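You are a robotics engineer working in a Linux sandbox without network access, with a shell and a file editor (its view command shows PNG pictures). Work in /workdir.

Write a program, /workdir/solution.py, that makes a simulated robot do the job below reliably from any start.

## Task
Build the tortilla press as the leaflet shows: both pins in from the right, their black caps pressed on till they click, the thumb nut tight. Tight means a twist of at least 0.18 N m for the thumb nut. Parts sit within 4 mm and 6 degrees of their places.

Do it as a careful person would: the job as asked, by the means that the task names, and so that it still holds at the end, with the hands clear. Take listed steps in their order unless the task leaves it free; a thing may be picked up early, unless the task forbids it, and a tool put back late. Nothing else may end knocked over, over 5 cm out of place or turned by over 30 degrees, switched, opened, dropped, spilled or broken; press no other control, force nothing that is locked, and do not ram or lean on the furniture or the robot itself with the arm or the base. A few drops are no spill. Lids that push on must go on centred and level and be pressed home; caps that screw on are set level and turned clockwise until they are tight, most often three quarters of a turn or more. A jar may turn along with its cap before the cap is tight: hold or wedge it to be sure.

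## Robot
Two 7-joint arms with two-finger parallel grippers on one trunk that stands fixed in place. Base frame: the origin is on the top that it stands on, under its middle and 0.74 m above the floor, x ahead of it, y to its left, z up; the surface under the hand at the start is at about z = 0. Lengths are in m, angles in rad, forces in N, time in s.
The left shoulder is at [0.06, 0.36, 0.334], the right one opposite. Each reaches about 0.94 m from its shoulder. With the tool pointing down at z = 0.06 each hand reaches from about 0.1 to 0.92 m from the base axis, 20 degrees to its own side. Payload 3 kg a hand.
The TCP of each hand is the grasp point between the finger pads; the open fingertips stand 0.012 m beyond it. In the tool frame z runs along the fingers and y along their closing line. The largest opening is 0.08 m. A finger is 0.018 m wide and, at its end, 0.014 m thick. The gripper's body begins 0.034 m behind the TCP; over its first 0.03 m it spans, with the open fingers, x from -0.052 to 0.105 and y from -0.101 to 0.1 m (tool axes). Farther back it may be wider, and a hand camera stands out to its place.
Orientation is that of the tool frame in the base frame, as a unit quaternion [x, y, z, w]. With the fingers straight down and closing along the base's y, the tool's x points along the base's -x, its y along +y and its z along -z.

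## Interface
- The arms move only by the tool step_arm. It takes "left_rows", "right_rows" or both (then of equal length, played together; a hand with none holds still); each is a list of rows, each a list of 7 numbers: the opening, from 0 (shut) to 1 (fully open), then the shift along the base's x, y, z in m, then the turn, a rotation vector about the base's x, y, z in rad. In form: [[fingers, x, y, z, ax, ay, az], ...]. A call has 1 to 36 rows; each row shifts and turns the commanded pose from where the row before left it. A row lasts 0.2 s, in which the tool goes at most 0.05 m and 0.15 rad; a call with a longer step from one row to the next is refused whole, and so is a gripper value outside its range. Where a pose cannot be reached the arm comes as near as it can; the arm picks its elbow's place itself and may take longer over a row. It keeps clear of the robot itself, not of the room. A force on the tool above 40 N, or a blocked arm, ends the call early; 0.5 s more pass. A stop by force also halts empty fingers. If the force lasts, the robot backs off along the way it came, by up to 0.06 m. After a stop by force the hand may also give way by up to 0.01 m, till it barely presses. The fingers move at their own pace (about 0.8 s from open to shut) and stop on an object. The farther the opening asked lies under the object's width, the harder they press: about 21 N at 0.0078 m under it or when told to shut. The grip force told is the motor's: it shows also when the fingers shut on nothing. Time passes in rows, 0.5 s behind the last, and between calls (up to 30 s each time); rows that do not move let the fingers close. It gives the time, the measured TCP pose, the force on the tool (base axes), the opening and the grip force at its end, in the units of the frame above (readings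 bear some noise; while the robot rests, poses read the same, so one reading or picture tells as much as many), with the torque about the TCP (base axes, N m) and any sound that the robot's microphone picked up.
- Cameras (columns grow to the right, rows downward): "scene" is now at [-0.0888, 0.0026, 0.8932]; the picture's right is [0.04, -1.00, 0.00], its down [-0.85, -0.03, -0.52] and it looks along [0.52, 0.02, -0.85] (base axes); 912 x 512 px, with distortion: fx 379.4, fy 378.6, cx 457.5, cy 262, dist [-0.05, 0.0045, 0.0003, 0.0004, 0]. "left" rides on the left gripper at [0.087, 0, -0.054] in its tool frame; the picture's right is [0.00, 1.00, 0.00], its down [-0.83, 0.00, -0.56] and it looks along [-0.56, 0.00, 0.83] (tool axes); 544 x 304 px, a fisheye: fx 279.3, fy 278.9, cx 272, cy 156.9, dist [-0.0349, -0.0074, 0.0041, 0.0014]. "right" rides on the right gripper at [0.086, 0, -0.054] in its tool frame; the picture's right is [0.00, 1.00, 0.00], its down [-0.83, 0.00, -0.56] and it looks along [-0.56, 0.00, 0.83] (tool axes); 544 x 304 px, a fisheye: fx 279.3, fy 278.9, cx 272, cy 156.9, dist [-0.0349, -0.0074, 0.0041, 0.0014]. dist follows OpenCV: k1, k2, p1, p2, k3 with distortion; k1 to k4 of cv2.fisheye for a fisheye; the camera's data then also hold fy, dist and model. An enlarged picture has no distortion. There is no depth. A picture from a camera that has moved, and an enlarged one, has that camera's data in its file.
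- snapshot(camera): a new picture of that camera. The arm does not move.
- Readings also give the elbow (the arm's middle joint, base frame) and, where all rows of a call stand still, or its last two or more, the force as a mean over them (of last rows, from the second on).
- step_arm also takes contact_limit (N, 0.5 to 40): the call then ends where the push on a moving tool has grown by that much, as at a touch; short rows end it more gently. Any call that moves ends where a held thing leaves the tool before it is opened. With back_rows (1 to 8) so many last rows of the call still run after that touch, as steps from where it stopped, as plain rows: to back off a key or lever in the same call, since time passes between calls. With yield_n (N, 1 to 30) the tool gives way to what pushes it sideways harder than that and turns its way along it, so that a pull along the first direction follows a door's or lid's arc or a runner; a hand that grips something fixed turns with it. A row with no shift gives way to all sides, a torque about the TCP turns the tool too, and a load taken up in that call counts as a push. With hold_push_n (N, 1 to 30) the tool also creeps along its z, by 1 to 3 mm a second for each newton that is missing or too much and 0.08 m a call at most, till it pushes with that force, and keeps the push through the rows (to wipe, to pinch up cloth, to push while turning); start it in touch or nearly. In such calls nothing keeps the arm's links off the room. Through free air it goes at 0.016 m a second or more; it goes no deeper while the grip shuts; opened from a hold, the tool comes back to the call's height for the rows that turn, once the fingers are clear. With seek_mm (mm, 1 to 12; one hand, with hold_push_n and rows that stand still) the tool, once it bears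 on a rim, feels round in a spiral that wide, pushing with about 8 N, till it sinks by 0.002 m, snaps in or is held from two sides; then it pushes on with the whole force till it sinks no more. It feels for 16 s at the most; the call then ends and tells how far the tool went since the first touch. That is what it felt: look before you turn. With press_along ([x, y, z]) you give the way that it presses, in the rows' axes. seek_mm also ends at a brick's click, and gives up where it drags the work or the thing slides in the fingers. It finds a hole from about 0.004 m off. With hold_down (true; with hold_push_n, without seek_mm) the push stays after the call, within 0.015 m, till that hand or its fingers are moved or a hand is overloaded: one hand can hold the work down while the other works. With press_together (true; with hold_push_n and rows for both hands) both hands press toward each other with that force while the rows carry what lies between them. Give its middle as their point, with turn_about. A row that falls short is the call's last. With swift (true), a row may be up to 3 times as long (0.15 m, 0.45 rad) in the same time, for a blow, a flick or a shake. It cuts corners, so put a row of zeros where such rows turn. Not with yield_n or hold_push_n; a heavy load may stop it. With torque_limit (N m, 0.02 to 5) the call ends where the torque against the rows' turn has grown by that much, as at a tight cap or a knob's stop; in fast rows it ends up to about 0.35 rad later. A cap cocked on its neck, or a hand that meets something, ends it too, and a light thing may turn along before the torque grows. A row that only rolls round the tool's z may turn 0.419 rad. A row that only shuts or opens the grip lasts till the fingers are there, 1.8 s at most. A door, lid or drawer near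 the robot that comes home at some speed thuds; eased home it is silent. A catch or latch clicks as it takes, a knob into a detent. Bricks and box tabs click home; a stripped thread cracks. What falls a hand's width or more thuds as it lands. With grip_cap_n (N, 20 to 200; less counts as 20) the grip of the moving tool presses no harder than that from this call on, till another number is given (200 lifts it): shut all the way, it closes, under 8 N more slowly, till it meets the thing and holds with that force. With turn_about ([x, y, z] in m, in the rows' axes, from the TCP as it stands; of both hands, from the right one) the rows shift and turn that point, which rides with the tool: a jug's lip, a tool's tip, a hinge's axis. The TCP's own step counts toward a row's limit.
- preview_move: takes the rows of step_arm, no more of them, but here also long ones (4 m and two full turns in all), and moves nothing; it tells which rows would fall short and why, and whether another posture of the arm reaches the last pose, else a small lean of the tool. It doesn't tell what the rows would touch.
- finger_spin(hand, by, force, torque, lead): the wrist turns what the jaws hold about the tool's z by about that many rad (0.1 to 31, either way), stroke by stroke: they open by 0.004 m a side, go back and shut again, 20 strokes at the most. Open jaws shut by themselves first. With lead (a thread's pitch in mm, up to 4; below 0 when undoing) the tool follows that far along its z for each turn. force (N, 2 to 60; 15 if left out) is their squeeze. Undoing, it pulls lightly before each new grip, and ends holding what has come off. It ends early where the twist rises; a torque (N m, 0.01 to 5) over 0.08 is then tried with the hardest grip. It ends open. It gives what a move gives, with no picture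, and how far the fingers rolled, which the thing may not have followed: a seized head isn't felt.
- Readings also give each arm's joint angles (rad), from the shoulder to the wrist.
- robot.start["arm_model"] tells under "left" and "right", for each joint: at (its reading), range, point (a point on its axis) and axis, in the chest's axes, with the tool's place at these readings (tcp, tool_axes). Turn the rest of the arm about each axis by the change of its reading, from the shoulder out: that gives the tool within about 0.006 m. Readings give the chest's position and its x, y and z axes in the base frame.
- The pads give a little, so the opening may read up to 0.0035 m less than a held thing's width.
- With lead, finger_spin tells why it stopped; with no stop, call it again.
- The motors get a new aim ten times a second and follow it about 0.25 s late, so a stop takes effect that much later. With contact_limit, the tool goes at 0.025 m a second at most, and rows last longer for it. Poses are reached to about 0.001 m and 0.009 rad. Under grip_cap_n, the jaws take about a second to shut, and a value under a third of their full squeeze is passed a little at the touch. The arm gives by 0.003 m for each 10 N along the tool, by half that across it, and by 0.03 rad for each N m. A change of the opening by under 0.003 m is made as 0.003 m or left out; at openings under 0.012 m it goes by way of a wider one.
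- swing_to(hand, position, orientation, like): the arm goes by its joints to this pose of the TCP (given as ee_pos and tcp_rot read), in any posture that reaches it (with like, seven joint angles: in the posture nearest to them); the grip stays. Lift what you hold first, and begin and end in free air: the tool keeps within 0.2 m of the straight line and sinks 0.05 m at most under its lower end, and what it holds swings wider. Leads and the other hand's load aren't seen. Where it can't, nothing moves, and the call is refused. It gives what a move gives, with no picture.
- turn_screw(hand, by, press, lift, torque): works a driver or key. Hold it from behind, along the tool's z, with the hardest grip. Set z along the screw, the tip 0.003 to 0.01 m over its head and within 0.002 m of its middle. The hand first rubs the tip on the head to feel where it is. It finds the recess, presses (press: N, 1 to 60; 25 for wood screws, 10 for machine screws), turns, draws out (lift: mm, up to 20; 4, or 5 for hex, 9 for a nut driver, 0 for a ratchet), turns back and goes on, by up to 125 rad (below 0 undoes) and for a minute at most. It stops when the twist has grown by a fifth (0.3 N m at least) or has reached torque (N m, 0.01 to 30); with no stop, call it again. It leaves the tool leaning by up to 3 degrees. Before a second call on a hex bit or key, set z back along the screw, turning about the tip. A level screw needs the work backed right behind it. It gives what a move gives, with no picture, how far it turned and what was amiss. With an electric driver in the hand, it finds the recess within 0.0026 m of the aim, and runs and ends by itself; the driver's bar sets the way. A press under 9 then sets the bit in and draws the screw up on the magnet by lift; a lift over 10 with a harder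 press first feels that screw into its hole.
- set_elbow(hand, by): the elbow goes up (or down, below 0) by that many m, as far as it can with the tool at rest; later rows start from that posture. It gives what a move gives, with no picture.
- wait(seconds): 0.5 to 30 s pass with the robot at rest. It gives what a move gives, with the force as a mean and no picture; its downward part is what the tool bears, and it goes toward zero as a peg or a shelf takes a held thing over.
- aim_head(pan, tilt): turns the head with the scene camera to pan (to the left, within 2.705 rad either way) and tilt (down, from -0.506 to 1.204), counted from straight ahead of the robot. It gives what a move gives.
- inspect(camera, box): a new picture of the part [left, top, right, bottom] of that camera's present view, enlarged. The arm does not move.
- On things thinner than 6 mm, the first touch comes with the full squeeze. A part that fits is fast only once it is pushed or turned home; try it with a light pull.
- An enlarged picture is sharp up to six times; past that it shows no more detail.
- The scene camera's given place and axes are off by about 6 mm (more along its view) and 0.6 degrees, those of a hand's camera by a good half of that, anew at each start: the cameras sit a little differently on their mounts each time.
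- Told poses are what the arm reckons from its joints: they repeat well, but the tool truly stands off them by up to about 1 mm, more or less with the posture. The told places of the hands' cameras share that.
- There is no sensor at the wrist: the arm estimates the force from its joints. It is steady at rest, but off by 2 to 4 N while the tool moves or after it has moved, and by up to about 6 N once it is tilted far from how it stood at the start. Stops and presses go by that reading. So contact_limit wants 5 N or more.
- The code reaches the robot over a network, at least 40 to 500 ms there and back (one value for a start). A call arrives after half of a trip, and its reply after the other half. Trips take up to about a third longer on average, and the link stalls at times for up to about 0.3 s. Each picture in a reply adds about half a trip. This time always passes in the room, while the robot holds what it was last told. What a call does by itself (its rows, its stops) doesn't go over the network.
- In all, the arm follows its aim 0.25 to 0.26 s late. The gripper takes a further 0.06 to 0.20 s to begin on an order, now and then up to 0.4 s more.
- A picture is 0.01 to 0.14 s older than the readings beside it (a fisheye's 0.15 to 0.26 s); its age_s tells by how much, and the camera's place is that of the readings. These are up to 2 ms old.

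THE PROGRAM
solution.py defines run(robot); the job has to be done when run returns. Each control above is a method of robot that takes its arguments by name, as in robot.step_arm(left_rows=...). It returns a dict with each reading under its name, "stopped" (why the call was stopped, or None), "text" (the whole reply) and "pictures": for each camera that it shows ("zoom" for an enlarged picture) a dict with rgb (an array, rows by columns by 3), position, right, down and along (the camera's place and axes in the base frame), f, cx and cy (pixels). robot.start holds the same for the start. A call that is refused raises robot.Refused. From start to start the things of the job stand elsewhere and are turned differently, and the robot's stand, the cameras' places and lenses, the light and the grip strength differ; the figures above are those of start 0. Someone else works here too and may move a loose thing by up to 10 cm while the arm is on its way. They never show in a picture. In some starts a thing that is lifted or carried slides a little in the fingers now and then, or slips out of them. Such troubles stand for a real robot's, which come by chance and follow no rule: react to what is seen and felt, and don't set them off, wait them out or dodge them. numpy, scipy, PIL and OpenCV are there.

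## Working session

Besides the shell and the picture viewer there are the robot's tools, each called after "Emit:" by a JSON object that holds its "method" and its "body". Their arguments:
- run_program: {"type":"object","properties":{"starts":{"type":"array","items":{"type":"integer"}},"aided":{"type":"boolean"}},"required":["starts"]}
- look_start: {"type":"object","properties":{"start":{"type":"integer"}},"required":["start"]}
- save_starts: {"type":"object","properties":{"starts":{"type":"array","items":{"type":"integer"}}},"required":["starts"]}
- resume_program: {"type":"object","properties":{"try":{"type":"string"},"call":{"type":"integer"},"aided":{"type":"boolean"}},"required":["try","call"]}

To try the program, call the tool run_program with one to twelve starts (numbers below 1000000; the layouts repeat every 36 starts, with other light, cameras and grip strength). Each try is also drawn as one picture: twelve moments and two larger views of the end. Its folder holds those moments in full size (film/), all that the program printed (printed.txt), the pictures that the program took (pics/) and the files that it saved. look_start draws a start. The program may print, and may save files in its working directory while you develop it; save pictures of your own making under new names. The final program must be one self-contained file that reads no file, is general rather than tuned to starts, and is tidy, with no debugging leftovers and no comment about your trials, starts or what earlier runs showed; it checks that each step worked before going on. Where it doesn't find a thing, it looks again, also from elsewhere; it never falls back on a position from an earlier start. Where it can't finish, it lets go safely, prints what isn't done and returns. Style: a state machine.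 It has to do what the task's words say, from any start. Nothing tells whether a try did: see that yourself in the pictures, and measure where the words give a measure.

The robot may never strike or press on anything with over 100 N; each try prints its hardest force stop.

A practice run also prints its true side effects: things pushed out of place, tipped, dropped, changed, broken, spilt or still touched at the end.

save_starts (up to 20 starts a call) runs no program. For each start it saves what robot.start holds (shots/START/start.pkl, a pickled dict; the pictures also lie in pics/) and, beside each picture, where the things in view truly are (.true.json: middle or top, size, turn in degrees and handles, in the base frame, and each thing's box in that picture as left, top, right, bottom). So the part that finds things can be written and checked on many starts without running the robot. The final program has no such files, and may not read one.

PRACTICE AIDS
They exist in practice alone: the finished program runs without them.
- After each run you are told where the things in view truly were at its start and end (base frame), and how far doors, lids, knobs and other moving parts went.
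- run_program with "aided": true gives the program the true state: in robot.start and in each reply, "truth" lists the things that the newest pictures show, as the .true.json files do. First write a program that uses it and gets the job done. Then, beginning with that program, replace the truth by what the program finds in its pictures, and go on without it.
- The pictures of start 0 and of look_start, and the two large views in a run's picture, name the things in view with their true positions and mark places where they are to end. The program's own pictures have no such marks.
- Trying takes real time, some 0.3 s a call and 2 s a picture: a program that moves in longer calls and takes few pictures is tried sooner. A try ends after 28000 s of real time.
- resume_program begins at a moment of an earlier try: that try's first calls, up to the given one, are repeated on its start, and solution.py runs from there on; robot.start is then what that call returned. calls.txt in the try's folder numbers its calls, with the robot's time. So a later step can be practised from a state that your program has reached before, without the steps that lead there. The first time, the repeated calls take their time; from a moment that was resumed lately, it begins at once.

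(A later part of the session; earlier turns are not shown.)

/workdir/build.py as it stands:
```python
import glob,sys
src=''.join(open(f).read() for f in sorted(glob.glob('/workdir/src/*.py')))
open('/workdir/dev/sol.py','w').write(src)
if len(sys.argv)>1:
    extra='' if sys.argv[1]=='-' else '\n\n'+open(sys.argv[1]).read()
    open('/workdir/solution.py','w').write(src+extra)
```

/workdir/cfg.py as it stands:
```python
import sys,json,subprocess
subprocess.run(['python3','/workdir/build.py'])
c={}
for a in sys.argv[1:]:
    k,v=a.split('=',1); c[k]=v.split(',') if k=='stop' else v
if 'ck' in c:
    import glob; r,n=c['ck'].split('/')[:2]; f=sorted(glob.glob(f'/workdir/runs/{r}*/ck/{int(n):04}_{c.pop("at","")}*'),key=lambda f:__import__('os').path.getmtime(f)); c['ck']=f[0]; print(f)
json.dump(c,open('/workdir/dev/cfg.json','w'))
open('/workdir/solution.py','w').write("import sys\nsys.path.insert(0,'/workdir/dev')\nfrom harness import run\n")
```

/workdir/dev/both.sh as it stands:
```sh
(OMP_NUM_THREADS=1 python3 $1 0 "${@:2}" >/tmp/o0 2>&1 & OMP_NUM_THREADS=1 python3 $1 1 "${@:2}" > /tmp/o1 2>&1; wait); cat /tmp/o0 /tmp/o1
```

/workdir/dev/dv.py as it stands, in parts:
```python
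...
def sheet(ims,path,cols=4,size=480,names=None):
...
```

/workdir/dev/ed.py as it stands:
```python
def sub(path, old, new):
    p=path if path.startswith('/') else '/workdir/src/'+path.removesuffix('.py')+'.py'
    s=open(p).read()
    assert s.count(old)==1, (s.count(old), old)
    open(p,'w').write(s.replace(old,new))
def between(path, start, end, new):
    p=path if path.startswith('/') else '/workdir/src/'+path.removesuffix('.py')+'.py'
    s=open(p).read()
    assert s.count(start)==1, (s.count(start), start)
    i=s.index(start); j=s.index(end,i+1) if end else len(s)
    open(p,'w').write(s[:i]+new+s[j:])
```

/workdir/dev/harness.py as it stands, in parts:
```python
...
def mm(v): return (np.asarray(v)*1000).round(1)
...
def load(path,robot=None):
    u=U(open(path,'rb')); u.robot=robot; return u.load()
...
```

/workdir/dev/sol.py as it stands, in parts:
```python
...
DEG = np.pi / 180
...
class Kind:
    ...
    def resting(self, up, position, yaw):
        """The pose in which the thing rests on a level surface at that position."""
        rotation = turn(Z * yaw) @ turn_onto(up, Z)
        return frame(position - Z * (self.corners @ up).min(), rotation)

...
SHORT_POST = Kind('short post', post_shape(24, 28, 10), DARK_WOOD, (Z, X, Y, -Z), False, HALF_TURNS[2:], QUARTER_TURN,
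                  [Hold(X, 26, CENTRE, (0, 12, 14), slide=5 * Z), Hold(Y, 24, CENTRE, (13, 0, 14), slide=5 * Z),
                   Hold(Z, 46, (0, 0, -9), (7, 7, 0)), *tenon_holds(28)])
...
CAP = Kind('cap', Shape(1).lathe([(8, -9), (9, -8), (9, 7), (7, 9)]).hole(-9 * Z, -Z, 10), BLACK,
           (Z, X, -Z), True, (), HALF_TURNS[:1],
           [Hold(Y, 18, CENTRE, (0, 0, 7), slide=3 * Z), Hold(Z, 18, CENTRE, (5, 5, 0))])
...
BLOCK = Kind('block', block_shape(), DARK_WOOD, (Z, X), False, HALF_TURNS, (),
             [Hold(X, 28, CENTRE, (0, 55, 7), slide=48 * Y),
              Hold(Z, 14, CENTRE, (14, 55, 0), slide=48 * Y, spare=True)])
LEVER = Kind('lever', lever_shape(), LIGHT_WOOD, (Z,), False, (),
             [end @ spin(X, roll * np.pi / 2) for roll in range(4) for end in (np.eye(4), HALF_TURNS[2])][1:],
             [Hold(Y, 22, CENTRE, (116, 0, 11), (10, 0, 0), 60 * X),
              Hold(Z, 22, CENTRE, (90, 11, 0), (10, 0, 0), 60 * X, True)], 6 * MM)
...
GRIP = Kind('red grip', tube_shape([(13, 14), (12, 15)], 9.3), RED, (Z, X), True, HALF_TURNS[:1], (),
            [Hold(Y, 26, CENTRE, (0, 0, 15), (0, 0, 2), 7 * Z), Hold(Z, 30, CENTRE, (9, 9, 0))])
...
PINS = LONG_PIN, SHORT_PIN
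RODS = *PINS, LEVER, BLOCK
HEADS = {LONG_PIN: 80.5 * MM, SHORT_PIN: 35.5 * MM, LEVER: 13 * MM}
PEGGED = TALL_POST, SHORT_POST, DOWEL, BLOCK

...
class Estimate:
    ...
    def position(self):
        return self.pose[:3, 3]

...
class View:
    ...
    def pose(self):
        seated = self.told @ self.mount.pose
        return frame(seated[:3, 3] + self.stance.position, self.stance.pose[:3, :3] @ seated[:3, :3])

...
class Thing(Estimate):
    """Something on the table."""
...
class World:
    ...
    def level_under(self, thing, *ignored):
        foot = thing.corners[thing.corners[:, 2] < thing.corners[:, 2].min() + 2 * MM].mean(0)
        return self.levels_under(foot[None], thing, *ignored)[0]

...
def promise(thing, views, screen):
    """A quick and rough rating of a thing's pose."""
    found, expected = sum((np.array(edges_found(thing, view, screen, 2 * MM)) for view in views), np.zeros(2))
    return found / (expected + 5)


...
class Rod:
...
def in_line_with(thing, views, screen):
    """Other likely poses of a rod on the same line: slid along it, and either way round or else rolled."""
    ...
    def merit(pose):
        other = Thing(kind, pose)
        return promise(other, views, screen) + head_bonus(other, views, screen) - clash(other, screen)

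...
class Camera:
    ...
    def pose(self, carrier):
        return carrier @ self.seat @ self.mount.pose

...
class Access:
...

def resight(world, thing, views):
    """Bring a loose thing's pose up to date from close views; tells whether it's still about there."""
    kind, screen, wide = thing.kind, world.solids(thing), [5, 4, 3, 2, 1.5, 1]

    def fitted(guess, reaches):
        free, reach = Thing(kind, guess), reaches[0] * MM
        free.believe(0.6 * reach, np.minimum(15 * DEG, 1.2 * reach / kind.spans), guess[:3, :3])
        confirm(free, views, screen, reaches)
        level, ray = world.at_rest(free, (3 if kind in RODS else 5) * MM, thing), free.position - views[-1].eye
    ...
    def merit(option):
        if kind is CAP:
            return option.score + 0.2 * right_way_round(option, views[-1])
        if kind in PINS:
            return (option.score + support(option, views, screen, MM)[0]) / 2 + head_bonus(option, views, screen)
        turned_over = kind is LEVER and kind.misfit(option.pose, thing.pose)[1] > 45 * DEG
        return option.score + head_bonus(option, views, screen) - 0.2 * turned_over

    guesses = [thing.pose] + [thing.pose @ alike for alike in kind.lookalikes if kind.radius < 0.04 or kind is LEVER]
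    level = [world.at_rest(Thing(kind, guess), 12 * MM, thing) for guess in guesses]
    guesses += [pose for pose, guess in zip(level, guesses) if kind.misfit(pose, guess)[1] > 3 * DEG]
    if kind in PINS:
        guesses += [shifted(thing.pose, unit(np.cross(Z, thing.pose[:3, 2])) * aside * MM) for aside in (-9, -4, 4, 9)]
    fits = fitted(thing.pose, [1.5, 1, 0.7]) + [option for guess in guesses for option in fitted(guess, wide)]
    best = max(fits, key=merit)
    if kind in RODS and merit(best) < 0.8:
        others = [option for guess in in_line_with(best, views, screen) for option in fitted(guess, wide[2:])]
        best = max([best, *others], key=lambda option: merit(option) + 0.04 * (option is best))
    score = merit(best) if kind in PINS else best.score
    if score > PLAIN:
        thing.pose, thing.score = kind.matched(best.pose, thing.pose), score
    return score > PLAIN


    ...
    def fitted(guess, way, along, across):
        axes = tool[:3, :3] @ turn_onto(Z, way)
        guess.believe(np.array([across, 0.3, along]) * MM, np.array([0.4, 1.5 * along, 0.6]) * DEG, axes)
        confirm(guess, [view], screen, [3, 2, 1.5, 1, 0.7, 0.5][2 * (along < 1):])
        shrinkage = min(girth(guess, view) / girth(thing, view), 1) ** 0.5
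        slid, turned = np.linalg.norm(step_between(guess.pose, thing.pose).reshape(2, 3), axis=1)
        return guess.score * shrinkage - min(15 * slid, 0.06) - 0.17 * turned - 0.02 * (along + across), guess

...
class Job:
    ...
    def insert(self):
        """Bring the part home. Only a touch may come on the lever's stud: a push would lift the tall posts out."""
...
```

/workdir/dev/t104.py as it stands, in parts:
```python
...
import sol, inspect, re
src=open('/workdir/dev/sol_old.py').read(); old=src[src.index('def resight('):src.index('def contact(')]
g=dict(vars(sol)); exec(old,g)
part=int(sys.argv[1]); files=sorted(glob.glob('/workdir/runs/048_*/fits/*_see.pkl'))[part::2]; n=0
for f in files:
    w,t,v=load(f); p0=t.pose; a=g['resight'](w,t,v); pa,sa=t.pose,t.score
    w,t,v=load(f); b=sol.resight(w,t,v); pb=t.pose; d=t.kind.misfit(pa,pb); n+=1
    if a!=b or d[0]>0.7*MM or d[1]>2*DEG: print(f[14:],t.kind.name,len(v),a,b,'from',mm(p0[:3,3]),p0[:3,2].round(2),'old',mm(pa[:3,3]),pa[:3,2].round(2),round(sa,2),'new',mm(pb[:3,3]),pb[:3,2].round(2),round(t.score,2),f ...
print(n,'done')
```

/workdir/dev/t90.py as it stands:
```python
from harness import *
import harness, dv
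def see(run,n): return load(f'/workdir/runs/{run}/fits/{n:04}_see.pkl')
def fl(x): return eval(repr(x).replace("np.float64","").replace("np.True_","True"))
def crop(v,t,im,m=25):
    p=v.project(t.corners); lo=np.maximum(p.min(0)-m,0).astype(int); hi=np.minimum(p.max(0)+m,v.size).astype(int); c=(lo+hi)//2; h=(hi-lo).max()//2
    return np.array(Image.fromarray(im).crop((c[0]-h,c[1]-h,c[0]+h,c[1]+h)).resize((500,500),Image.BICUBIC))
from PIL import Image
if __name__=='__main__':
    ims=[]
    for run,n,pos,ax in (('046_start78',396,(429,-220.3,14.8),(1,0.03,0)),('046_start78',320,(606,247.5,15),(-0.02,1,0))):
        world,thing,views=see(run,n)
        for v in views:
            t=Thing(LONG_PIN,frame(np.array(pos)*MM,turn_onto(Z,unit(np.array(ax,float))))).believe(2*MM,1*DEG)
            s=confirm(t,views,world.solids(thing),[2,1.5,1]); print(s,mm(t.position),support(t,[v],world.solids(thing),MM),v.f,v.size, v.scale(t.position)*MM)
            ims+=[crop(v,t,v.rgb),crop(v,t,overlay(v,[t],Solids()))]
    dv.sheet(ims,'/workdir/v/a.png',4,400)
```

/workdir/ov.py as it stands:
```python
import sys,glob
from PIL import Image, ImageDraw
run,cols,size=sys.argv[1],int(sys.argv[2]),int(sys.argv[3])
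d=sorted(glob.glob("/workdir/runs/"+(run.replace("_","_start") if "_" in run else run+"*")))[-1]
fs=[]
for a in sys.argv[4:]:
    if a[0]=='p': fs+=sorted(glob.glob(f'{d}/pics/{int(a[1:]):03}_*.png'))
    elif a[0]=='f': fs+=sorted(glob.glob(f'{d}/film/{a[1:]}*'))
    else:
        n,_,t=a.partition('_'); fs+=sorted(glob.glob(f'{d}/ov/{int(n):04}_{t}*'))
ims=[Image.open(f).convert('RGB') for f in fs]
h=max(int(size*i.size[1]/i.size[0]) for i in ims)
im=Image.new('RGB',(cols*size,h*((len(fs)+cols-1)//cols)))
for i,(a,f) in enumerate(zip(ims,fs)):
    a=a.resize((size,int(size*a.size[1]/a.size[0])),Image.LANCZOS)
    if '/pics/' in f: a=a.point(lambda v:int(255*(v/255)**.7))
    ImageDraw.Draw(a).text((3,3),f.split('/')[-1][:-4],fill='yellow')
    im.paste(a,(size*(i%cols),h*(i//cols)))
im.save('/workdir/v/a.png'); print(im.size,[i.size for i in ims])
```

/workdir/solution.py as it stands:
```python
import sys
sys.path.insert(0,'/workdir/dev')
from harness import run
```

```bash
cd /workdir && grep -E "resight|load |^== |PRINT|plan " runs/049_start105/log.txt | sed -n '/#202 choose/,$p' | grep -vE "^==" | cut -c1-150 | head -90; ls runs/049_start105/ov | grep -E "^02[0-3]|^029|^03[0-2]" | tr '\n' ' '
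```

```text
   plan cap [ 710.2 -172.9   15. ] 19s right 5.0 g 0.7 (0, 1, 0, 0) pick 0.3/0 place 0.5/0  [480. -35.  61.]
   plan cap [ 691.  -326.6   14.9] 4s right 1.5 g 0.6 (0, 1, 280, 0) pick 0.3/10 place 0.5/10  
   resight cap True 0.65 d [-1.3  0.2 -1.6] [ 66.5 130.4 -97.3] at [ 689.6 -326.3   13.3] [ 0.91 -0.42  0.06]
   plan cap [ 689.6 -326.3   13.3] 1s right 1.3 g 0.9 (0, 1, 80, 0) pick 0.1/6 place 0.3/10  
   resight cap True 0.76 d [ 1.2 -0.7  1.7] [ 1.6  3.1 -2.5] at [ 690.8 -327.1   15. ] [ 0.89 -0.46 -0.  ]
   resight cap True 0.72 d [-0.  -0.  -0.1] [-0.  -0.  -0.3] at [ 690.8 -327.1   14.9] [ 0.89 -0.46  0.  ]
   load True 0.68 d [-0.  -0.2 -0.1] [-0.  -8.1 -0.2]
   load True 0.69 d [-0.   0.  -0.1] [0. 0. 0.]
   load True 0.71 d [-0.   0.  -0.1] [ 0. -0.  0.]
PRINT Trouble: the cap of the long pin does not go in
   load True 0.67 d [ 0.  -0.   0.1] [-0.  -0.1 -0. ]
   load True 0.71 d [-0.  -0.1 -0. ] [0.  0.1 0. ]
   load True 0.73 d [ 0.  -0.1  0.1] [ 0.  -0.1  0.1]
PRINT Trouble: the long pin cannot be pushed home
   load True 0.67 d [ 0.  -0.1  0.1] [-0.  -0.  -0.1]
   load True 0.72 d [-0.  -0.1 -0. ] [-0.   0.1 -0.1]
   load True 0.70 d [ 0. -0.  0.] [ 0.  -0.   0.1]
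PRINT Trouble: the long pin cannot be pushed home
   load True 0.71 d [ 0.   0.1 -0. ] [ 0.  -0.1  0.1]
   plan cap [ 500.5 -129.5   15.5] 0s right 1.4 g 0.4 (0, 1, 290, 0) pick 0.6/20 place 0.3/20  
   resight cap True 0.60 d [-1.1  0.7 -0.6] [-0.1  0.  -6.8] at [ 499.4 -128.9   15. ] [-0.12 -0.99 -0.  ]
   resight cap True 0.59 d [-0.1  0.1  0. ] [  0.7  -0.1 179.2] at [ 499.3 -128.8   15. ] [0.13 0.99 0.  ]
   plan cap [ 499.3 -128.8   15. ] 0s right 1.4 g 0.5 (0, 1, 280, 0) pick 0.5/10 place 0.4/10  
   resight cap True 0.67 d [-0.2 -0.6 -0.1] [  0.2  -0.  177.7] at [ 499.1 -129.4   14.9] [-0.17 -0.99  0.  ]
   plan cap [ 499.1 -129.4   14.9] 0s right 1.5 g 0.4 (0, 1, 290, 0) pick 0.8/20 place 0.3/20  
   resight cap True 0.55 d [0.5 0.8 0. ] [ -0.1   0.  177.7] at [ 499.6 -128.6   15. ] [ 0.21  0.98 -0.  ]
   plan cap [ 499.6 -128.6   15. ] 0s right 1.4 g 0.5 (0, 1, 280, 0) pick 0.5/10 place 0.4/10  
   resight cap True 0.64 d [ 0.5  0.2 -2.4] [163.9 -34.7  54.8] at [ 500.1 -128.4   12.6] [-0.23 -0.97  0.06]
   plan cap [ 500.1 -128.4   12.6] 0s right 1.2 g 0.7 (0, 1, 90, 0) pick 0.0/4 place 0.5/0  
   resight cap True 0.73 d [-0.5 -1.4  2.3] [ 3.4 -0.7  2.2] at [ 499.6 -129.8   14.8] [-0.19 -0.98  0.  ]
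   resight cap True 0.71 d [-0.  -0.2 -0. ] [ 0.  -0.   1.1] at [ 499.5 -130.    14.8] [-0.17 -0.99 -0.  ]
   load True 0.78 d [ 0.  -0.  -0.5] [-0.  -7.6 -0. ]
   load True 0.78 d [0.  0.1 0. ] [-0.  -0.1  0.1]
   load True 0.79 d [ 0. -0. -0.] [-0.  -0.   0.2]
PRINT Trouble: the long pin cannot be pushed home
   load True 0.77 d [-0.  -0.1 -0.1] [ 0.  -0.1 -0. ]
   load True 0.79 d [-0.   0.  -0.1] [-0.  -0.2  0.1]
   load True 0.81 d [ 0.   0.1 -0. ] [-0.  -0.2  0.1]
PRINT Trouble: the cap of the long pin does not go in
   load True 0.78 d [ 0.1 -0.2  0. ] [-0.   0.   0.1]
   load True 0.80 d [0. 0. 0.] [-0.  -0.2  0.1]
   load True 0.78 d [ 0.1 -0.   0.1] [-0.  -0.   0.2]
PRINT Trouble: the long pin cannot be pushed home
   load True 0.80 d [-0.   0.1 -0.1] [-0. -0.  0.]
   plan cap [ 499.6 -130.1   16.5] 1s right 1.2 g 0.4 (0, 1, 290, 0) pick 0.4/20 place 0.3/20  
   resight cap True 0.56 d [-0.9 -0.2 -1.6] [  5.1  -0.6 173.2] at [ 498.7 -130.3   14.9] [ 0.12  0.99 -0.  ]
   plan cap [ 498.7 -130.3   14.9] 0s right 1.3 g 0.5 (0, 1, 280, 0) pick 0.3/10 place 0.4/10  
   resight cap True 0.65 d [ 0.3  0.5 -1.9] [172.4 -20.8  28.4] at [ 499.  -129.8   13. ] [-0.13 -0.99  0.07]
   plan cap [ 499.  -129.8   13. ] 1s right 1.2 g 0.7 (0, 1, 90, 0) pick 0.0/4 place 0.5/0  
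   resight cap True 0.73 d [-0.  -1.2  1.9] [ 4.  -0.6 -1. ] at [ 498.9 -131.    14.9] [-0.15 -0.99 -0.  ]
   resight cap True 0.72 d [-0.2 -0.  -0.2] [ 0.  -0.  -1.4] at [ 498.8 -131.1   14.7] [-0.17 -0.99 -0.  ]
   load True 0.77 d [-0.   0.1 -0.7] [  0.  -10.4   0.1]
   load True 0.80 d [0.1 0.1 0.1] [-0.  -0.   0.1]
   load True 0.79 d [ 0. -0. -0.] [-0.   0.   0.1]
PRINT Trouble: the long pin cannot be pushed home
   load True 0.78 d [0. 0. 0.] [-0.   0.   0.2]
   load True 0.80 d [ 0.  -0.2 -0. ] [ 0.   0.1 -0.1]
   load True 0.79 d [ 0.   0.1 -0. ] [-0.  -0.   0.2]
PRINT Trouble: the cap of the long pin does not go in
   load True 0.78 d [ 0.  0. -0.] [-0.   0.1  0.2]
   load True 0.79 d [0.1 0.1 0.1] [-0.   0.1  0.1]
   load True 0.80 d [ 0.  -0.1 -0. ] [-0.   0.   0.1]
PRINT Trouble: the long pin cannot be pushed home
   load True 0.81 d [-0.1 -0.1 -0.1] [-0.  -0.1  0. ]
   plan cap [ 499.6 -129.8   16.5] 1s right 1.1 g 0.4 (0, 1, 290, 0) pick 0.4/20 place 0.3/20  
   resight cap True 0.57 d [-1.  -1.1 -1.8] [ -2.5   0.3 172.2] at [ 498.6 -130.8   14.7] [0.14 0.99 0.  ]
   plan cap [ 498.6 -130.8   14.7] 0s right 1.3 g 0.5 (0, 1, 280, 0) pick 0.4/10 place 0.4/10  
   resight cap True 0.66 d [ 0.3  0.3 -1.6] [160.  -22.1  69.4] at [ 498.9 -130.5   13.1] [-0.16 -0.98  0.07]
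   plan cap [ 498.9 -130.5   13.1] 1s right 1.2 g 0.7 (0, 1, 90, 0) pick 0.0/4 place 0.4/0  
   resight cap True 0.74 d [-0.3 -0.5  1.7] [ 3.8 -0.6  0.5] at [ 498.5 -131.1   14.9] [-0.16 -0.99  0.  ]
   resight cap True 0.71 d [ 0.1 -0.4 -0.1] [ 0.  -0.   2.5] at [ 498.6 -131.5   14.7] [-0.11 -0.99 -0.  ]
   load True 0.69 d [ 0.  -0.  -0.2] [-0.  -3.2  0.1]
   load True 0.80 d [ 0.  -0.2 -0.1] [ 0.  -4.7 -0. ]
   load True 0.79 d [ 0.1 -0.   0.1] [-0.  -0.1  0.1]
PRINT Trouble: the long pin cannot be pushed home
   load True 0.79 d [-0.1 -0.1 -0.1] [ 0.  -0.2 -0.1]
   load True 0.79 d [ 0.1 -0.2  0.1] [ 0.  -0.1 -0.1]
   load True 0.76 d [0.1 0.  0.1] [ 0.  -0.1 -0.1]
PRINT Trouble: the long pin cannot be pushed home
   load True 0.77 d [ 0.  -0.2  0. ] [ 0.  -0.1 -0.1]
   load True 0.79 d [-0. -0. -0.] [ 0.  -0.1 -0.2]
   load True 0.78 d [-0.1  0.1 -0.1] [ 0.  -0.1 -0.1]
PRINT Trouble: the long pin cannot be pushed home
   load True 0.80 d [ 0.1 -0.   0.1] [ 0.  -0.  -0.2]
   plan cap [ 499.9 -129.7   16.1] 1s right 1.2 g 0.4 (0, 1, 290, 0) pick 0.5/20 place 0.3/20  
   resight cap True 0.60 d [-0.5 -0.9 -1.1] [ 0.  -0.  -7.8] at [ 499.4 -130.5   15. ] [-0.13 -0.99 -0.  ]
   plan cap [ 499.4 -130.5   15. ] 0s right 1.2 g 0.4 (0, 1, 290, 0) pick 0.6/20 place 0.2/20  
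   resight cap True 0.54 d [ 0.1  0.3 -0. ] [ -0.2   0.  178.9] at [ 499.5 -130.2   14.9] [0.15 0.99 0.  ]
   plan cap [ 499.5 -130.2   14.9] 0s right 1.3 g 0.5 (0, 1, 280, 0) pick 0.4/10 place 0.4/10  
   resight cap True 0.67 d [-0.1  1.  -2.8] [163.7 -24.8  59.9] at [ 499.4 -129.2   12.1] [-0.17 -0.98  0.06]
0202_conf.jpg 0202_head.jpg 0202_reg.jpg 0208_see.jpg 0212_see.jpg 0214_see.jpg 0218_load.jpg 0226_load.jpg 0227_conf.jpg 0227_head.jpg 0227_reg.jpg 0229_load.jpg 0230_conf.jpg 0230_head.jpg 0230_reg.jpg 0293_see.jpg 0295_see.jpg 0300_see.jpg 0305_see.jpg 0310_see.jpg 0314_see.jpg 0316_see.jpg 0320_load.jpg 0328_load.jpg 0329_conf.jpg 0329_head.jpg 0329_reg.jpg 
```

```bash
cd /workdir && python3 ov.py 049_105 4 400 208_see 212_see 214_see 218_load 229_load 293_see 295_see 300_see 305_see 310_see 316_see 320_load; cd dev; cat > t105.py <<'EOF'
from t90 import *
ims=[]
for n in (208,212,214,293,295,300,305,310,316):
    w,t,v=see('049_start105',n); ims.append(cv2.resize(np.clip((v[-1].rgb/255.)**0.55*255,0,255).astype(np.uint8),(400,400)))
for n in (218,229,320):
    a,v=load(f'/workdir/runs/049_start105/fits/{n:04}_load.pkl'); ims.append(cv2.resize(np.clip((v.rgb/255.)**0.55*255,0,255).astype(np.uint8),(400,400)))
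dv.sheet(ims,'/workdir/v/b.png',4,400)
EOF
python3 t105.py
```

```text
(1600, 1200) [(544, 544), (544, 544), (544, 544), (544, 544), (544, 544), (544, 544), (544, 544), (544, 544), (544, 544), (544, 544), (544, 544), (544, 544)]
```

View /workdir/v/a.png

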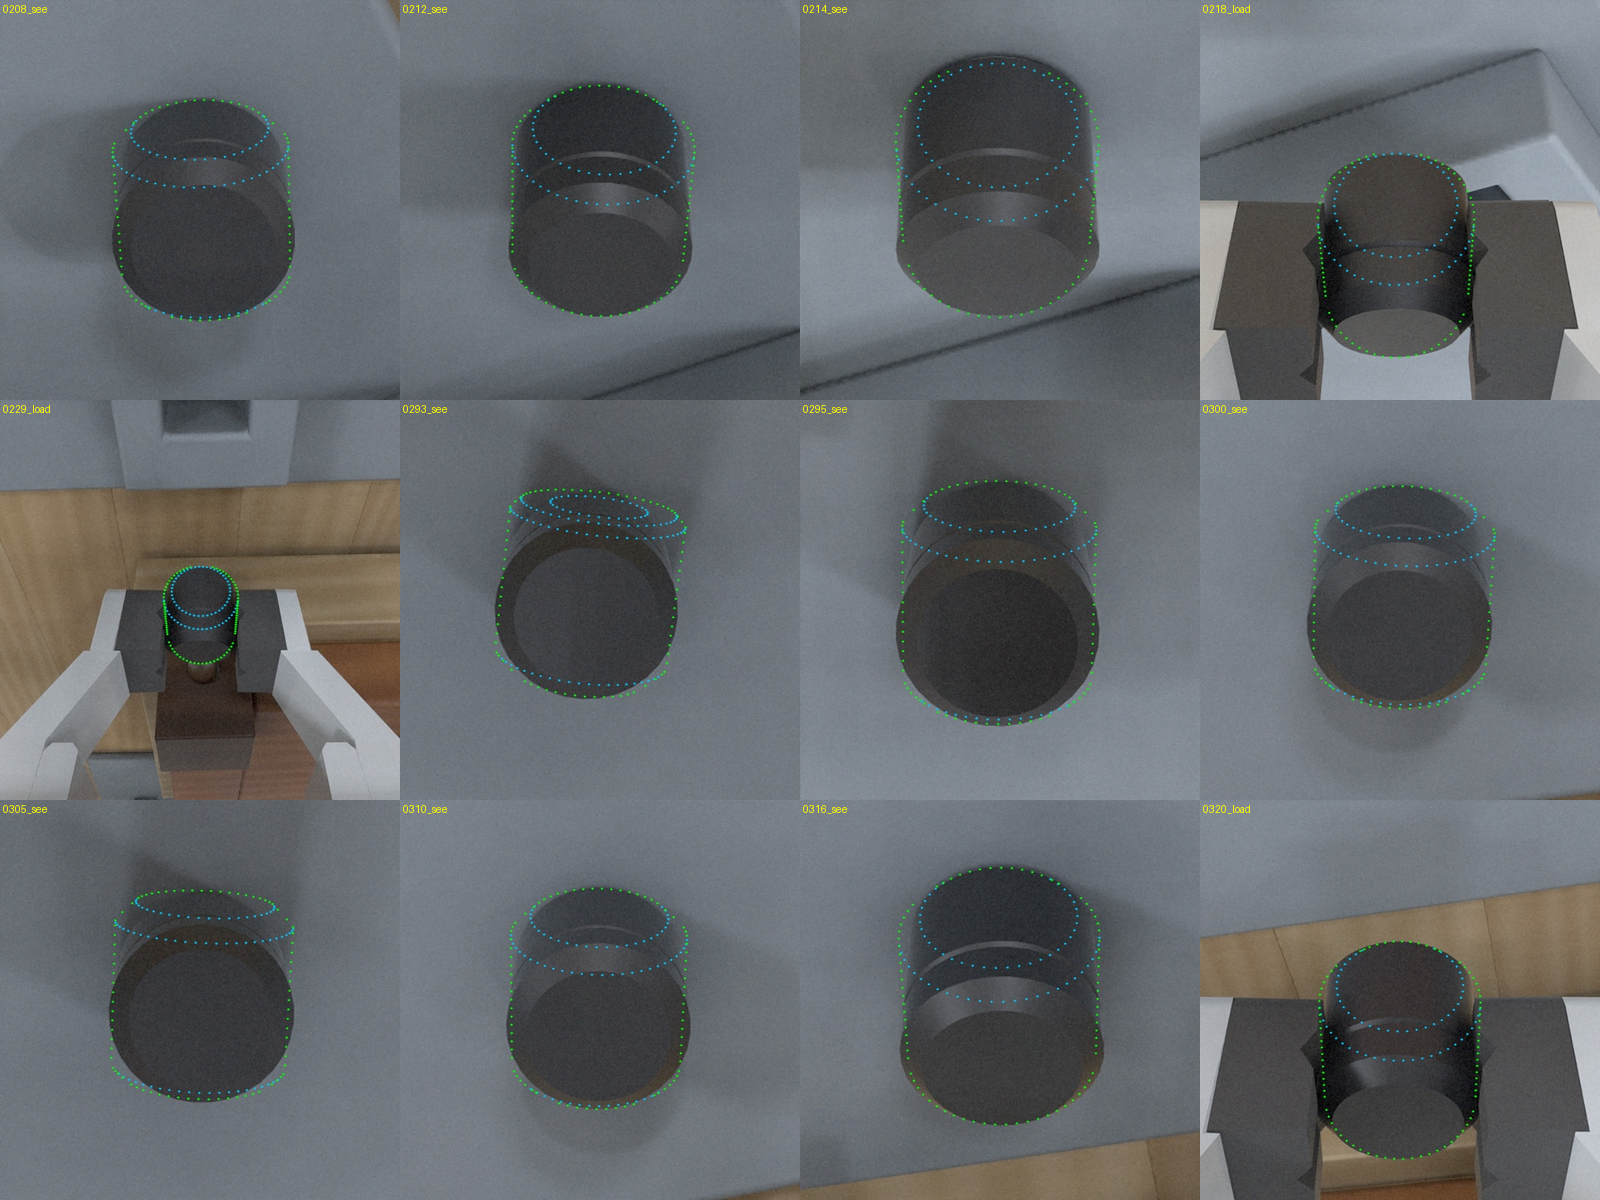

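View /workdir/v/b.png

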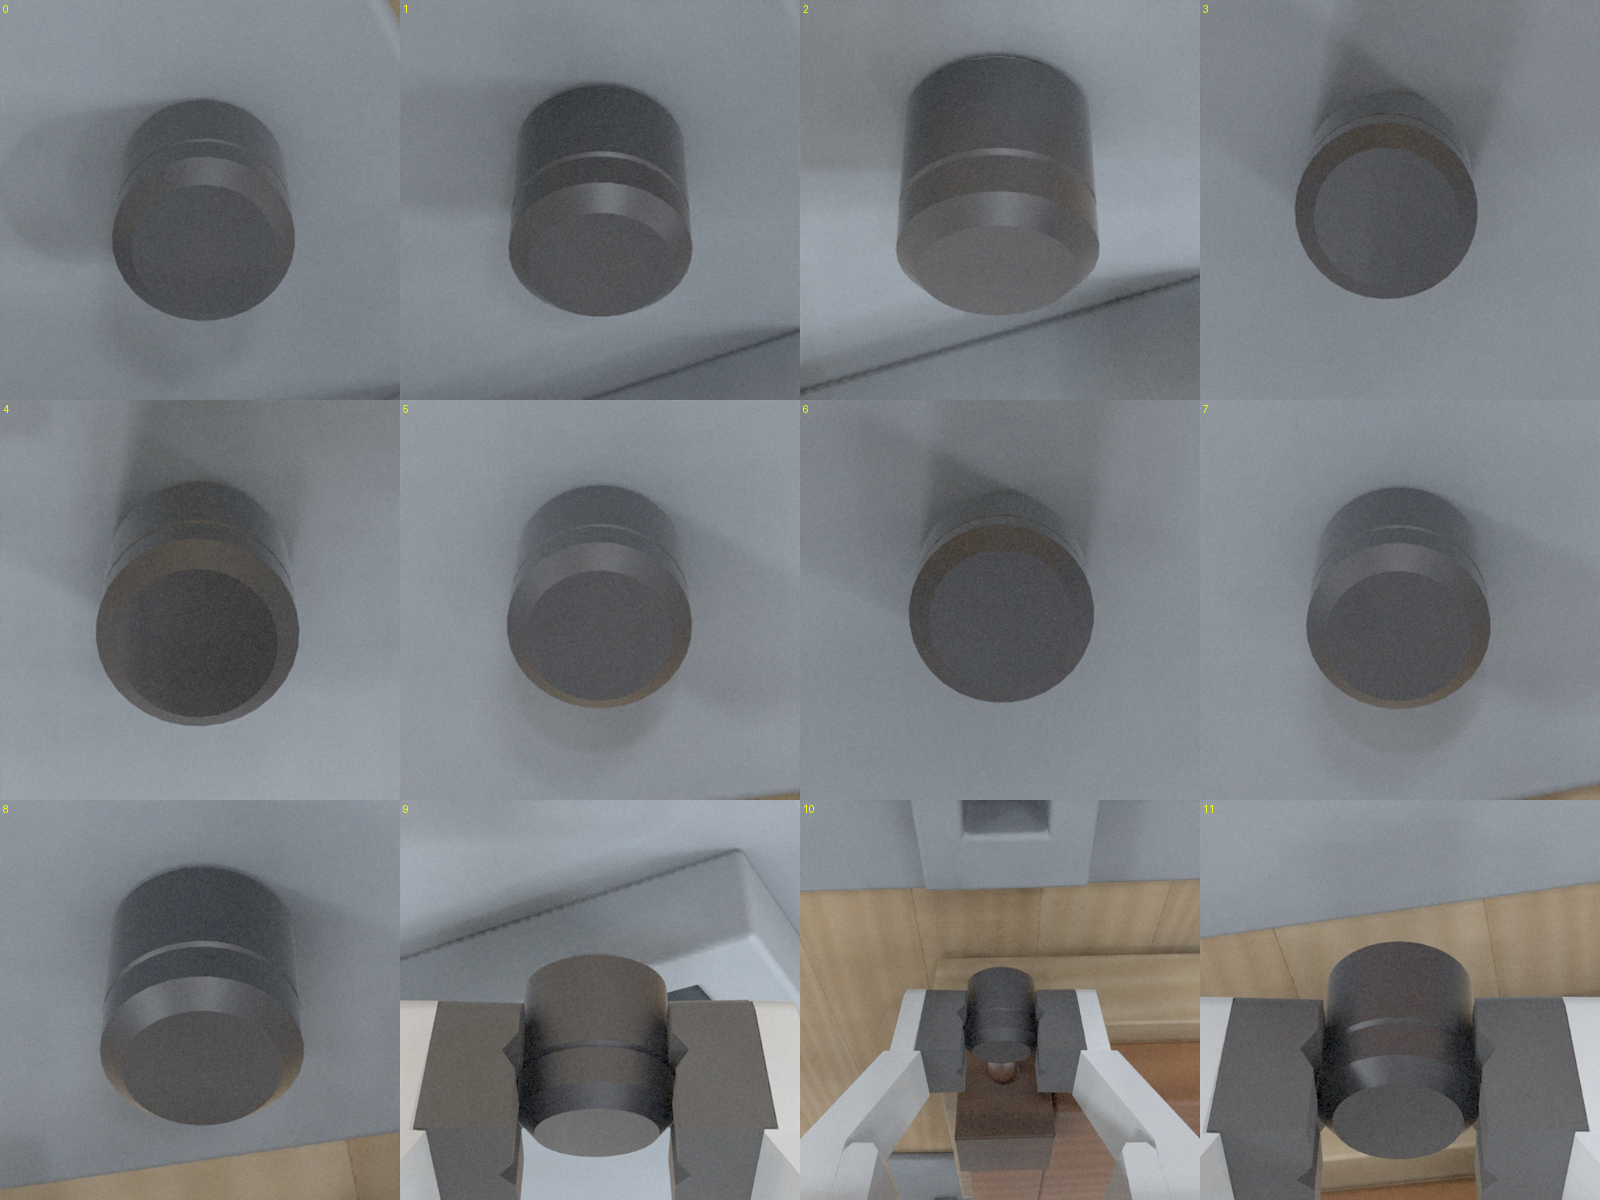

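```bash
cd /workdir && cp dev/sol.py dev/sol_old.py && cat > /tmp/e5.py <<'EOF'
import sys
sys.path.insert(0,'/workdir/dev')
from ed import *
sub('85_sight','''def resight(world, thing, views):''','''def other_rests(thing, level, views, screen):
    """For each side that a thing may have up, the likeliest poses in which it could rest on that level instead."""
    kind, poses = thing.kind, []
    for up in kind.rests:
        yaws = np.arange(0, 1 if kind.turned and up[2] else 360, 15) * DEG
        turned = [kind.resting(up, np.r_[thing.position[:2], level], yaw) for yaw in yaws]
        poses += sorted(turned, key=lambda pose: promise(Thing(kind, pose), views, screen))[-2:]
    return poses + [pose @ alike for pose in poses for alike in kind.lookalikes]


def resight(world, thing, views):''')
sub('85_sight','''    if kind in RODS and merit(best) < 0.8:
        others = [option for guess in in_line_with(best, views, screen) for option in fitted(guess, wide[2:])]
        best = max([best, *others], key=lambda option: merit(option) + 0.04 * (option is best))
''','''    others = []
    if kind in RODS and merit(best) < 0.8:
        others = [option for guess in in_line_with(best, views, screen) for option in fitted(guess, wide[2:])]
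    elif kind in STUBBY and best.score < 0.88:
        rests = other_rests(best, world.level_under(best, thing), views, screen)
        others = [option for guess in rests for option in fitted(guess, wide)]
    best = max([best, *others], key=lambda option: merit(option) + 0.04 * (option is best))
''')
sub('20_parts','''RODS = *PINS, LEVER, BLOCK
''','''RODS = *PINS, LEVER, BLOCK
STUBBY = CAP, GRIP, SHORT_POST
''')
EOF
python3 /tmp/e5.py; python3 build.py; cd dev; sed -i "s#sorted(glob.glob('/workdir/runs/048_\*/fits/\*_see.pkl'))#sorted(glob.glob('/workdir/runs/04[89]_*/fits/*_see.pkl'))#; s#    w,t,v=load(f); p0=t.pose;#    w,t,v=load(f); p0=t.pose\n    if t.kind not in STUBBY or '105' in f and int(f[-12:-8])>330: continue\n    t0=time.time();#; s#b=sol.resight(w,t,v);#t1=time.time(); b=sol.resight(w,t,v); T.append((t1-t0,time.time()-t1));#; s#^part=#T=[]; part=#; s#print(n,'done')#print(n,'done',np.mean(T,0),np.max(T,0))#" t104.py; cat t104.py; timeout 560 bash both.sh t104.py | sort | sed 's/\/fits//; s/_see.pkl//' | cut -c1-230
```

```text
from t90 import *
import sol, inspect, re
src=open('/workdir/dev/sol_old.py').read(); old=src[src.index('def resight('):src.index('def contact(')]
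g=dict(vars(sol)); exec(old,g)
T=[]; part=int(sys.argv[1]); files=sorted(glob.glob('/workdir/runs/04[89]_*/fits/*_see.pkl'))[part::2]; n=0
for f in files:
    w,t,v=load(f); p0=t.pose
    if t.kind not in STUBBY or '105' in f and int(f[-12:-8])>330: continue
    t0=time.time(); a=g['resight'](w,t,v); pa,sa=t.pose,t.score
    w,t,v=load(f); t1=time.time(); b=sol.resight(w,t,v); T.append((t1-t0,time.time()-t1)); pb=t.pose; d=t.kind.misfit(pa,pb); n+=1
    if a!=b or d[0]>0.7*MM or d[1]>2*DEG: print(f[14:],t.kind.name,len(v),a,b,'from',mm(p0[:3,3]),p0[:3,2].round(2),'old',mm(pa[:3,3]),pa[:3,2].round(2),round(sa,2),'new',mm(pb[:3,3]),pb[:3,2].round(2),round(t.score,2),flush=True)
print(n,'done',np.mean(T,0),np.max(T,0))
048_start99/0232 cap 1 True True from [ 646.  -227.9   17.8] [ 0.02 -0.    1.  ] old [ 645.4 -228.4   21.4] [-0.12 -0.01  0.99] 0.74 new [ 650.3 -228.7   15. ] [ 0. -0.  1.] 0.91
048_start99/0249 cap 1 True True from [ 645.9 -228.2   17.3] [0.02 0.   1.  ] old [ 645.  -229.4   22.4] [-0.12 -0.03  0.99] 0.72 new [ 650.6 -228.3   15. ] [-0.  0.  1.] 0.89
048_start99/0257 cap 1 True True from [ 653.4 -226.9   17.3] [-0.02 -0.    1.  ] old [ 654.2 -227.1   22.4] [0.14 0.04 0.99] 0.71 new [ 648.5 -228.2   15. ] [-0. -0.  1.] 0.9
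048_start99/0266 cap 1 True True from [ 645.8 -228.4   17.2] [0.02 0.   1.  ] old [ 645.7 -229.2   20.7] [-0.12 -0.03  0.99] 0.75 new [ 650.2 -228.6   15. ] [0. 0. 1.] 0.91
048_start99/0291 cap 1 True True from [ 653.9 -228.5   17.5] [-0.02  0.    1.  ] old [ 653.8 -228.6   21.4] [ 0.12 -0.04  0.99] 0.7 new [ 648.8 -227.6   15. ] [-0.  0.  1.] 0.88
048_start99/0300 cap 1 True True from [ 645.5 -227.4   17.5] [ 0.02 -0.    1.  ] old [ 646.3 -226.3   21.1] [-0.12  0.06  0.99] 0.76 new [ 650.2 -229.2   15. ] [-0. -0.  1.] 0.95
049_start105/0208 cap 1 True True from [ 691.  -326.6   14.9] [-0.89  0.45  0.  ] old [ 689.6 -326.3   13.3] [ 0.91 -0.42  0.06] 0.65 new [ 689.9 -326.5   15. ] [-0.  0.  1.] 0.87
049_start105/0212 cap 1 True True from [ 689.6 -326.3   13.3] [ 0.91 -0.42  0.06] old [ 690.8 -327.1   15. ] [ 0.89 -0.46 -0.  ] 0.76 new [ 689.9 -326.6   15. ] [-0.  0.  1.] 0.91
049_start105/0214 cap 2 True True from [ 690.8 -327.1   15. ] [ 0.89 -0.46 -0.  ] old [ 690.8 -327.1   14.9] [ 0.89 -0.46  0.  ] 0.72 new [ 689.8 -326.6   14.7] [-0.  0.  1.] 0.88
049_start105/0293 cap 1 True True from [ 500.5 -129.5   15.5] [ 0. -1. -0.] old [ 499.4 -128.9   15. ] [-0.12 -0.99 -0.  ] 0.6 new [ 499.2 -129.1   15. ] [-0. -0.  1.] 0.87
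049_start105/0295 cap 2 True True from [ 499.4 -128.9   15. ] [-0.12 -0.99 -0.  ] old [ 499.3 -128.8   15. ] [0.13 0.99 0.  ] 0.59 new [ 499.2 -129.2   15.3] [-0. -0.  1.] 0.88
049_start105/0300 cap 1 True True from [ 499.3 -128.8   15. ] [0.13 0.99 0.  ] old [ 499.1 -129.4   14.9] [-0.17 -0.99  0.  ] 0.67 new [ 499.4 -129.1   15. ] [-0.  0.  1.] 0.91
049_start105/0305 cap 1 True True from [ 499.1 -129.4   14.9] [-0.17 -0.99  0.  ] old [ 499.6 -128.6   15. ] [ 0.21  0.98 -0.  ] 0.55 new [ 499.5 -129.3   15. ] [-0.  0.  1.] 0.86
049_start105/0310 cap 1 True True from [ 499.6 -128.6   15. ] [ 0.21  0.98 -0.  ] old [ 500.1 -128.4   12.6] [-0.23 -0.97  0.06] 0.64 new [ 499.8 -129.1   15. ] [0. 0. 1.] 0.91
049_start105/0314 cap 1 True True from [ 500.1 -128.4   12.6] [-0.23 -0.97  0.06] old [ 499.6 -129.8   14.8] [-0.19 -0.98  0.  ] 0.73 new [ 499.6 -129.3   15. ] [-0.  0.  1.] 0.93
049_start105/0316 cap 2 True True from [ 499.6 -129.8   14.8] [-0.19 -0.98  0.  ] old [ 499.5 -130.    14.8] [-0.17 -0.99 -0.  ] 0.71 new [ 499.6 -129.4   15.2] [-0.  0.  1.] 0.93
049_start108/0642 red grip 1 False True from [510.  184.4  19.6] [-1.  0. -0.] old [510.  184.4  19.6] [-1.  0. -0.] 0.9 new [506.5 187.5  12.6] [-0.9  -0.43 -0.  ] 0.58
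127 done [0.31 0.65] [0.66 4.75]
129 done [0.33 0.81] [0.74 4.67]
```

```bash
cd /workdir && grep -E "resight|^== |PRINT|plan |find " runs/049_start108/log.txt | sed -n '/choose .red grip/,/choose .thumb/p' | cut -c1-170 | head -70; python3 ov.py 049_108 2 500 642_see; grep -E "^== .*(choose|search)|PRINT" runs/049_start108/log.txt | cut -c1-130 | head -50
```

```text
== #592 choose [red grip] real 2443 cpu 742
   plan red grip [245.9 262.8  15. ] 3s left 2.1 g 0.1 (0, 1, 0, 0) pick 1.8/0 place 0.2/0  
== #592 approach [red grip] real 2446 cpu 745
   resight red grip True 0.86 d [0.8 0.1 0.1] [ 0. -0. -0.] at [246.7 262.9  15.1] [-0. -0.  1.]
   resight red grip True 0.85 d [-0.1  0.1  0.1] [ 0. -0.  0.] at [246.6 262.9  15.2] [-0. -0.  1.]
== #601 grasp [red grip] real 2460 cpu 747
PRINT Trouble: the left hand fell short: stopped in row 5 (left hand): the held thing left the tool; the commanded pose is now the measured one
== #604 recover [red grip] real 2464 cpu 747
== #604 search [red grip] real 2464 cpu 747
   resight red grip False 0.85 d [0. 0. 0.] [0. 0. 0.] at [246.5 262.8  15. ] [0. 0. 1.]
   find 0s red grip 0.91 [286 268  13]  
== #612 choose [red grip] real 2477 cpu 749
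   plan red grip [285.6 267.9  13.1] 10s left 5.8 g 0.0 (1, 1, 0, 0) pick 1.6/0 place 0.2/0  [510.  185.   18.4]
== #612 approach [red grip] real 2486 cpu 758
   resight red grip True 0.95 d [ 0.  -0.4 -0.2] [ 0.  -0.1 -0.2] at [285.6 267.5  12.9] [-1.   -0.01  0.  ]
   resight red grip True 0.94 d [-0.1  0.2  0.3] [ 0.  -0.   0.2] at [285.5 267.7  13.3] [-1.   -0.02  0.  ]
== #620 grasp [red grip] real 2501 cpu 759
== #623 carry [red grip] real 2508 cpu 759
== #633 lay_down [red grip] real 2539 cpu 760
== #638 choose [red grip] real 2548 cpu 760
   plan red grip [510.  184.4  19.6] 3s left 3.8 g 0.5 (0, 1, 100, 0) pick 1.6/10 place 1.7/80  
== #638 approach [red grip] real 2551 cpu 763
   resight red grip False 0.90 d [0. 0. 0.] [0. 0. 0.] at [510.  184.4  19.6] [-1.  0. -0.]
PRINT Trouble: the red grip is not where it was
== #642 recover [red grip] real 2556 cpu 763
== #642 search [red grip] real 2556 cpu 763
   resight red grip False 0.90 d [0. 0. 0.] [0. 0. 0.] at [510.  184.4  19.6] [-1.  0. -0.]
   find 0s red grip 0.80 [510 191  20]  
== #648 choose [red grip] real 2564 cpu 764
   plan red grip [510.2 191.   19.6] 3s left 4.1 g 0.4 (0, 1, 100, 0) pick 1.9/18 place 1.8/80  
== #648 approach [red grip] real 2567 cpu 767
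   resight red grip True 0.93 d [-0.6  0.5  1. ] [-0.   0.   0.1] at [509.6 191.5  20.6] [-1. -0.  0.]
   resight red grip True 0.93 d [ 0.8 -0.4 -1.6] [ 0. -0. -0.] at [510.3 191.1  19. ] [-1. -0. -0.]
== #654 grasp [red grip] real 2573 cpu 768
== #658 carry [red grip] real 2578 cpu 768
== #662 line_up [red grip] real 2587 cpu 769
== #668 insert [red grip] real 2610 cpu 776
== #672 verify [red grip] real 2615 cpu 776
== #674 tick_off [red grip] real 2618 cpu 778
== #674 choose [thumb nut] real 2618 cpu 778
(1000, 500) [(544, 544)]
== #59 choose [left tall post] real 490 cpu 117
== #82 choose [right tall post] real 584 cpu 138
== #104 choose [left short post] real 671 cpu 161
== #123 choose [left short post] real 788 cpu 204
PRINT Trouble: the left arm was stopped on its way: stopped (left hand): the held thing left the tool; the commanded pose is now t
== #135 search [left short post] real 810 cpu 207
== #141 choose [left short post] real 834 cpu 214
== #165 choose [right short post] real 880 cpu 217
== #184 choose [right short post] real 1073 cpu 268
PRINT Trouble: the right arm was stopped on its way: stopped (right hand): the held thing left the tool; the commanded pose is now
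== #195 search [right short post] real 1096 cpu 270
== #201 choose [right short post] real 1124 cpu 280
== #220 choose [right short post] real 1203 cpu 305
== #245 choose [plate] real 1263 cpu 309
PRINT Trouble: the right arm was stopped on its way: stopped (right hand): the held thing left the tool; the commanded pose is now
== #256 search [plate] real 1287 cpu 312
== #262 choose [plate] real 1650 cpu 566
== #289 choose [long pin] real 1719 cpu 572
== #319 choose [cap of the long pin] real 1824 cpu 613
== #339 choose [cap of the long pin] real 1881 cpu 637
== #375 choose [left dowel] real 1947 cpu 642
== #405 choose [right dowel] real 2013 cpu 656
== #426 choose [right dowel] real 2061 cpu 666
== #446 choose [right dowel] real 2120 cpu 683
== #470 choose [pressure block] real 2171 cpu 691
== #496 choose [lever] real 2246 cpu 711
== #519 choose [short pin] real 2294 cpu 720
== #548 choose [cap of the short pin] real 2342 cpu 726
== #554 choose [cap of the short pin] real 2357 cpu 731
== #558 choose [cap of the short pin] real 2364 cpu 733
== #592 choose [red grip] real 2443 cpu 742
PRINT Trouble: the left hand fell short: stopped in row 5 (left hand): the held thing left the tool; the commanded pose is now the
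== #604 search [red grip] real 2464 cpu 747
== #612 choose [red grip] real 2477 cpu 749
== #638 choose [red grip] real 2548 cpu 760
PRINT Trouble: the red grip is not where it was
== #642 search [red grip] real 2556 cpu 763
== #648 choose [red grip] real 2564 cpu 764
== #674 choose [thumb nut] real 2618 cpu 778
```

View /workdir/v/a.png

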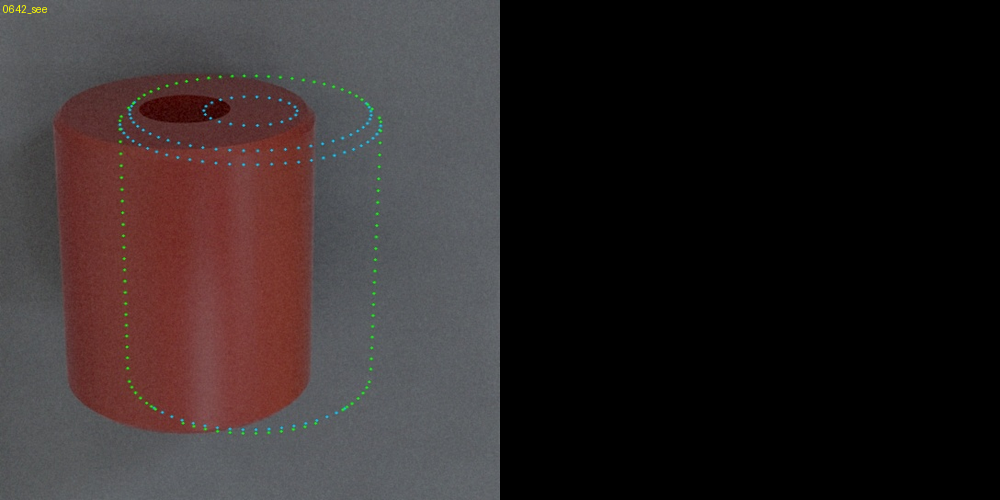

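```bash
cd /workdir && cat > /tmp/e6.py <<'EOF'
import sys
sys.path.insert(0,'/workdir/dev')
from ed import *
sub('85_sight','''for option in fitted(guess, wide)]
    best = max([best''','''for option in fitted(guess, wide) if option.score > 0.75]
    best = max([best''')
EOF
python3 /tmp/e6.py; awk 'length>120 {print FILENAME": "FNR": "$0}' src/*.py; python3 cfg.py keep=1 && cp -r src src_050; cd dev; python3 - <<'EOF'
from t90 import *
for r,n in (('049_start108',642),('049_start105',208),('049_start105',293)):
    w,t,v=see(r,n); print(resight(w,t,v),mm(t.position),t.pose[:3,2].round(2),t.score)
EOF
```

```text
False [510.  184.4  19.6] [-1.  0. -0.] 0.9001317600119001
True [ 689.9 -326.5   15. ] [-0.  0.  1.] 0.8652544944598133
True [ 499.2 -129.1   15. ] [-0. -0.  1.] 0.8726317310197311
```

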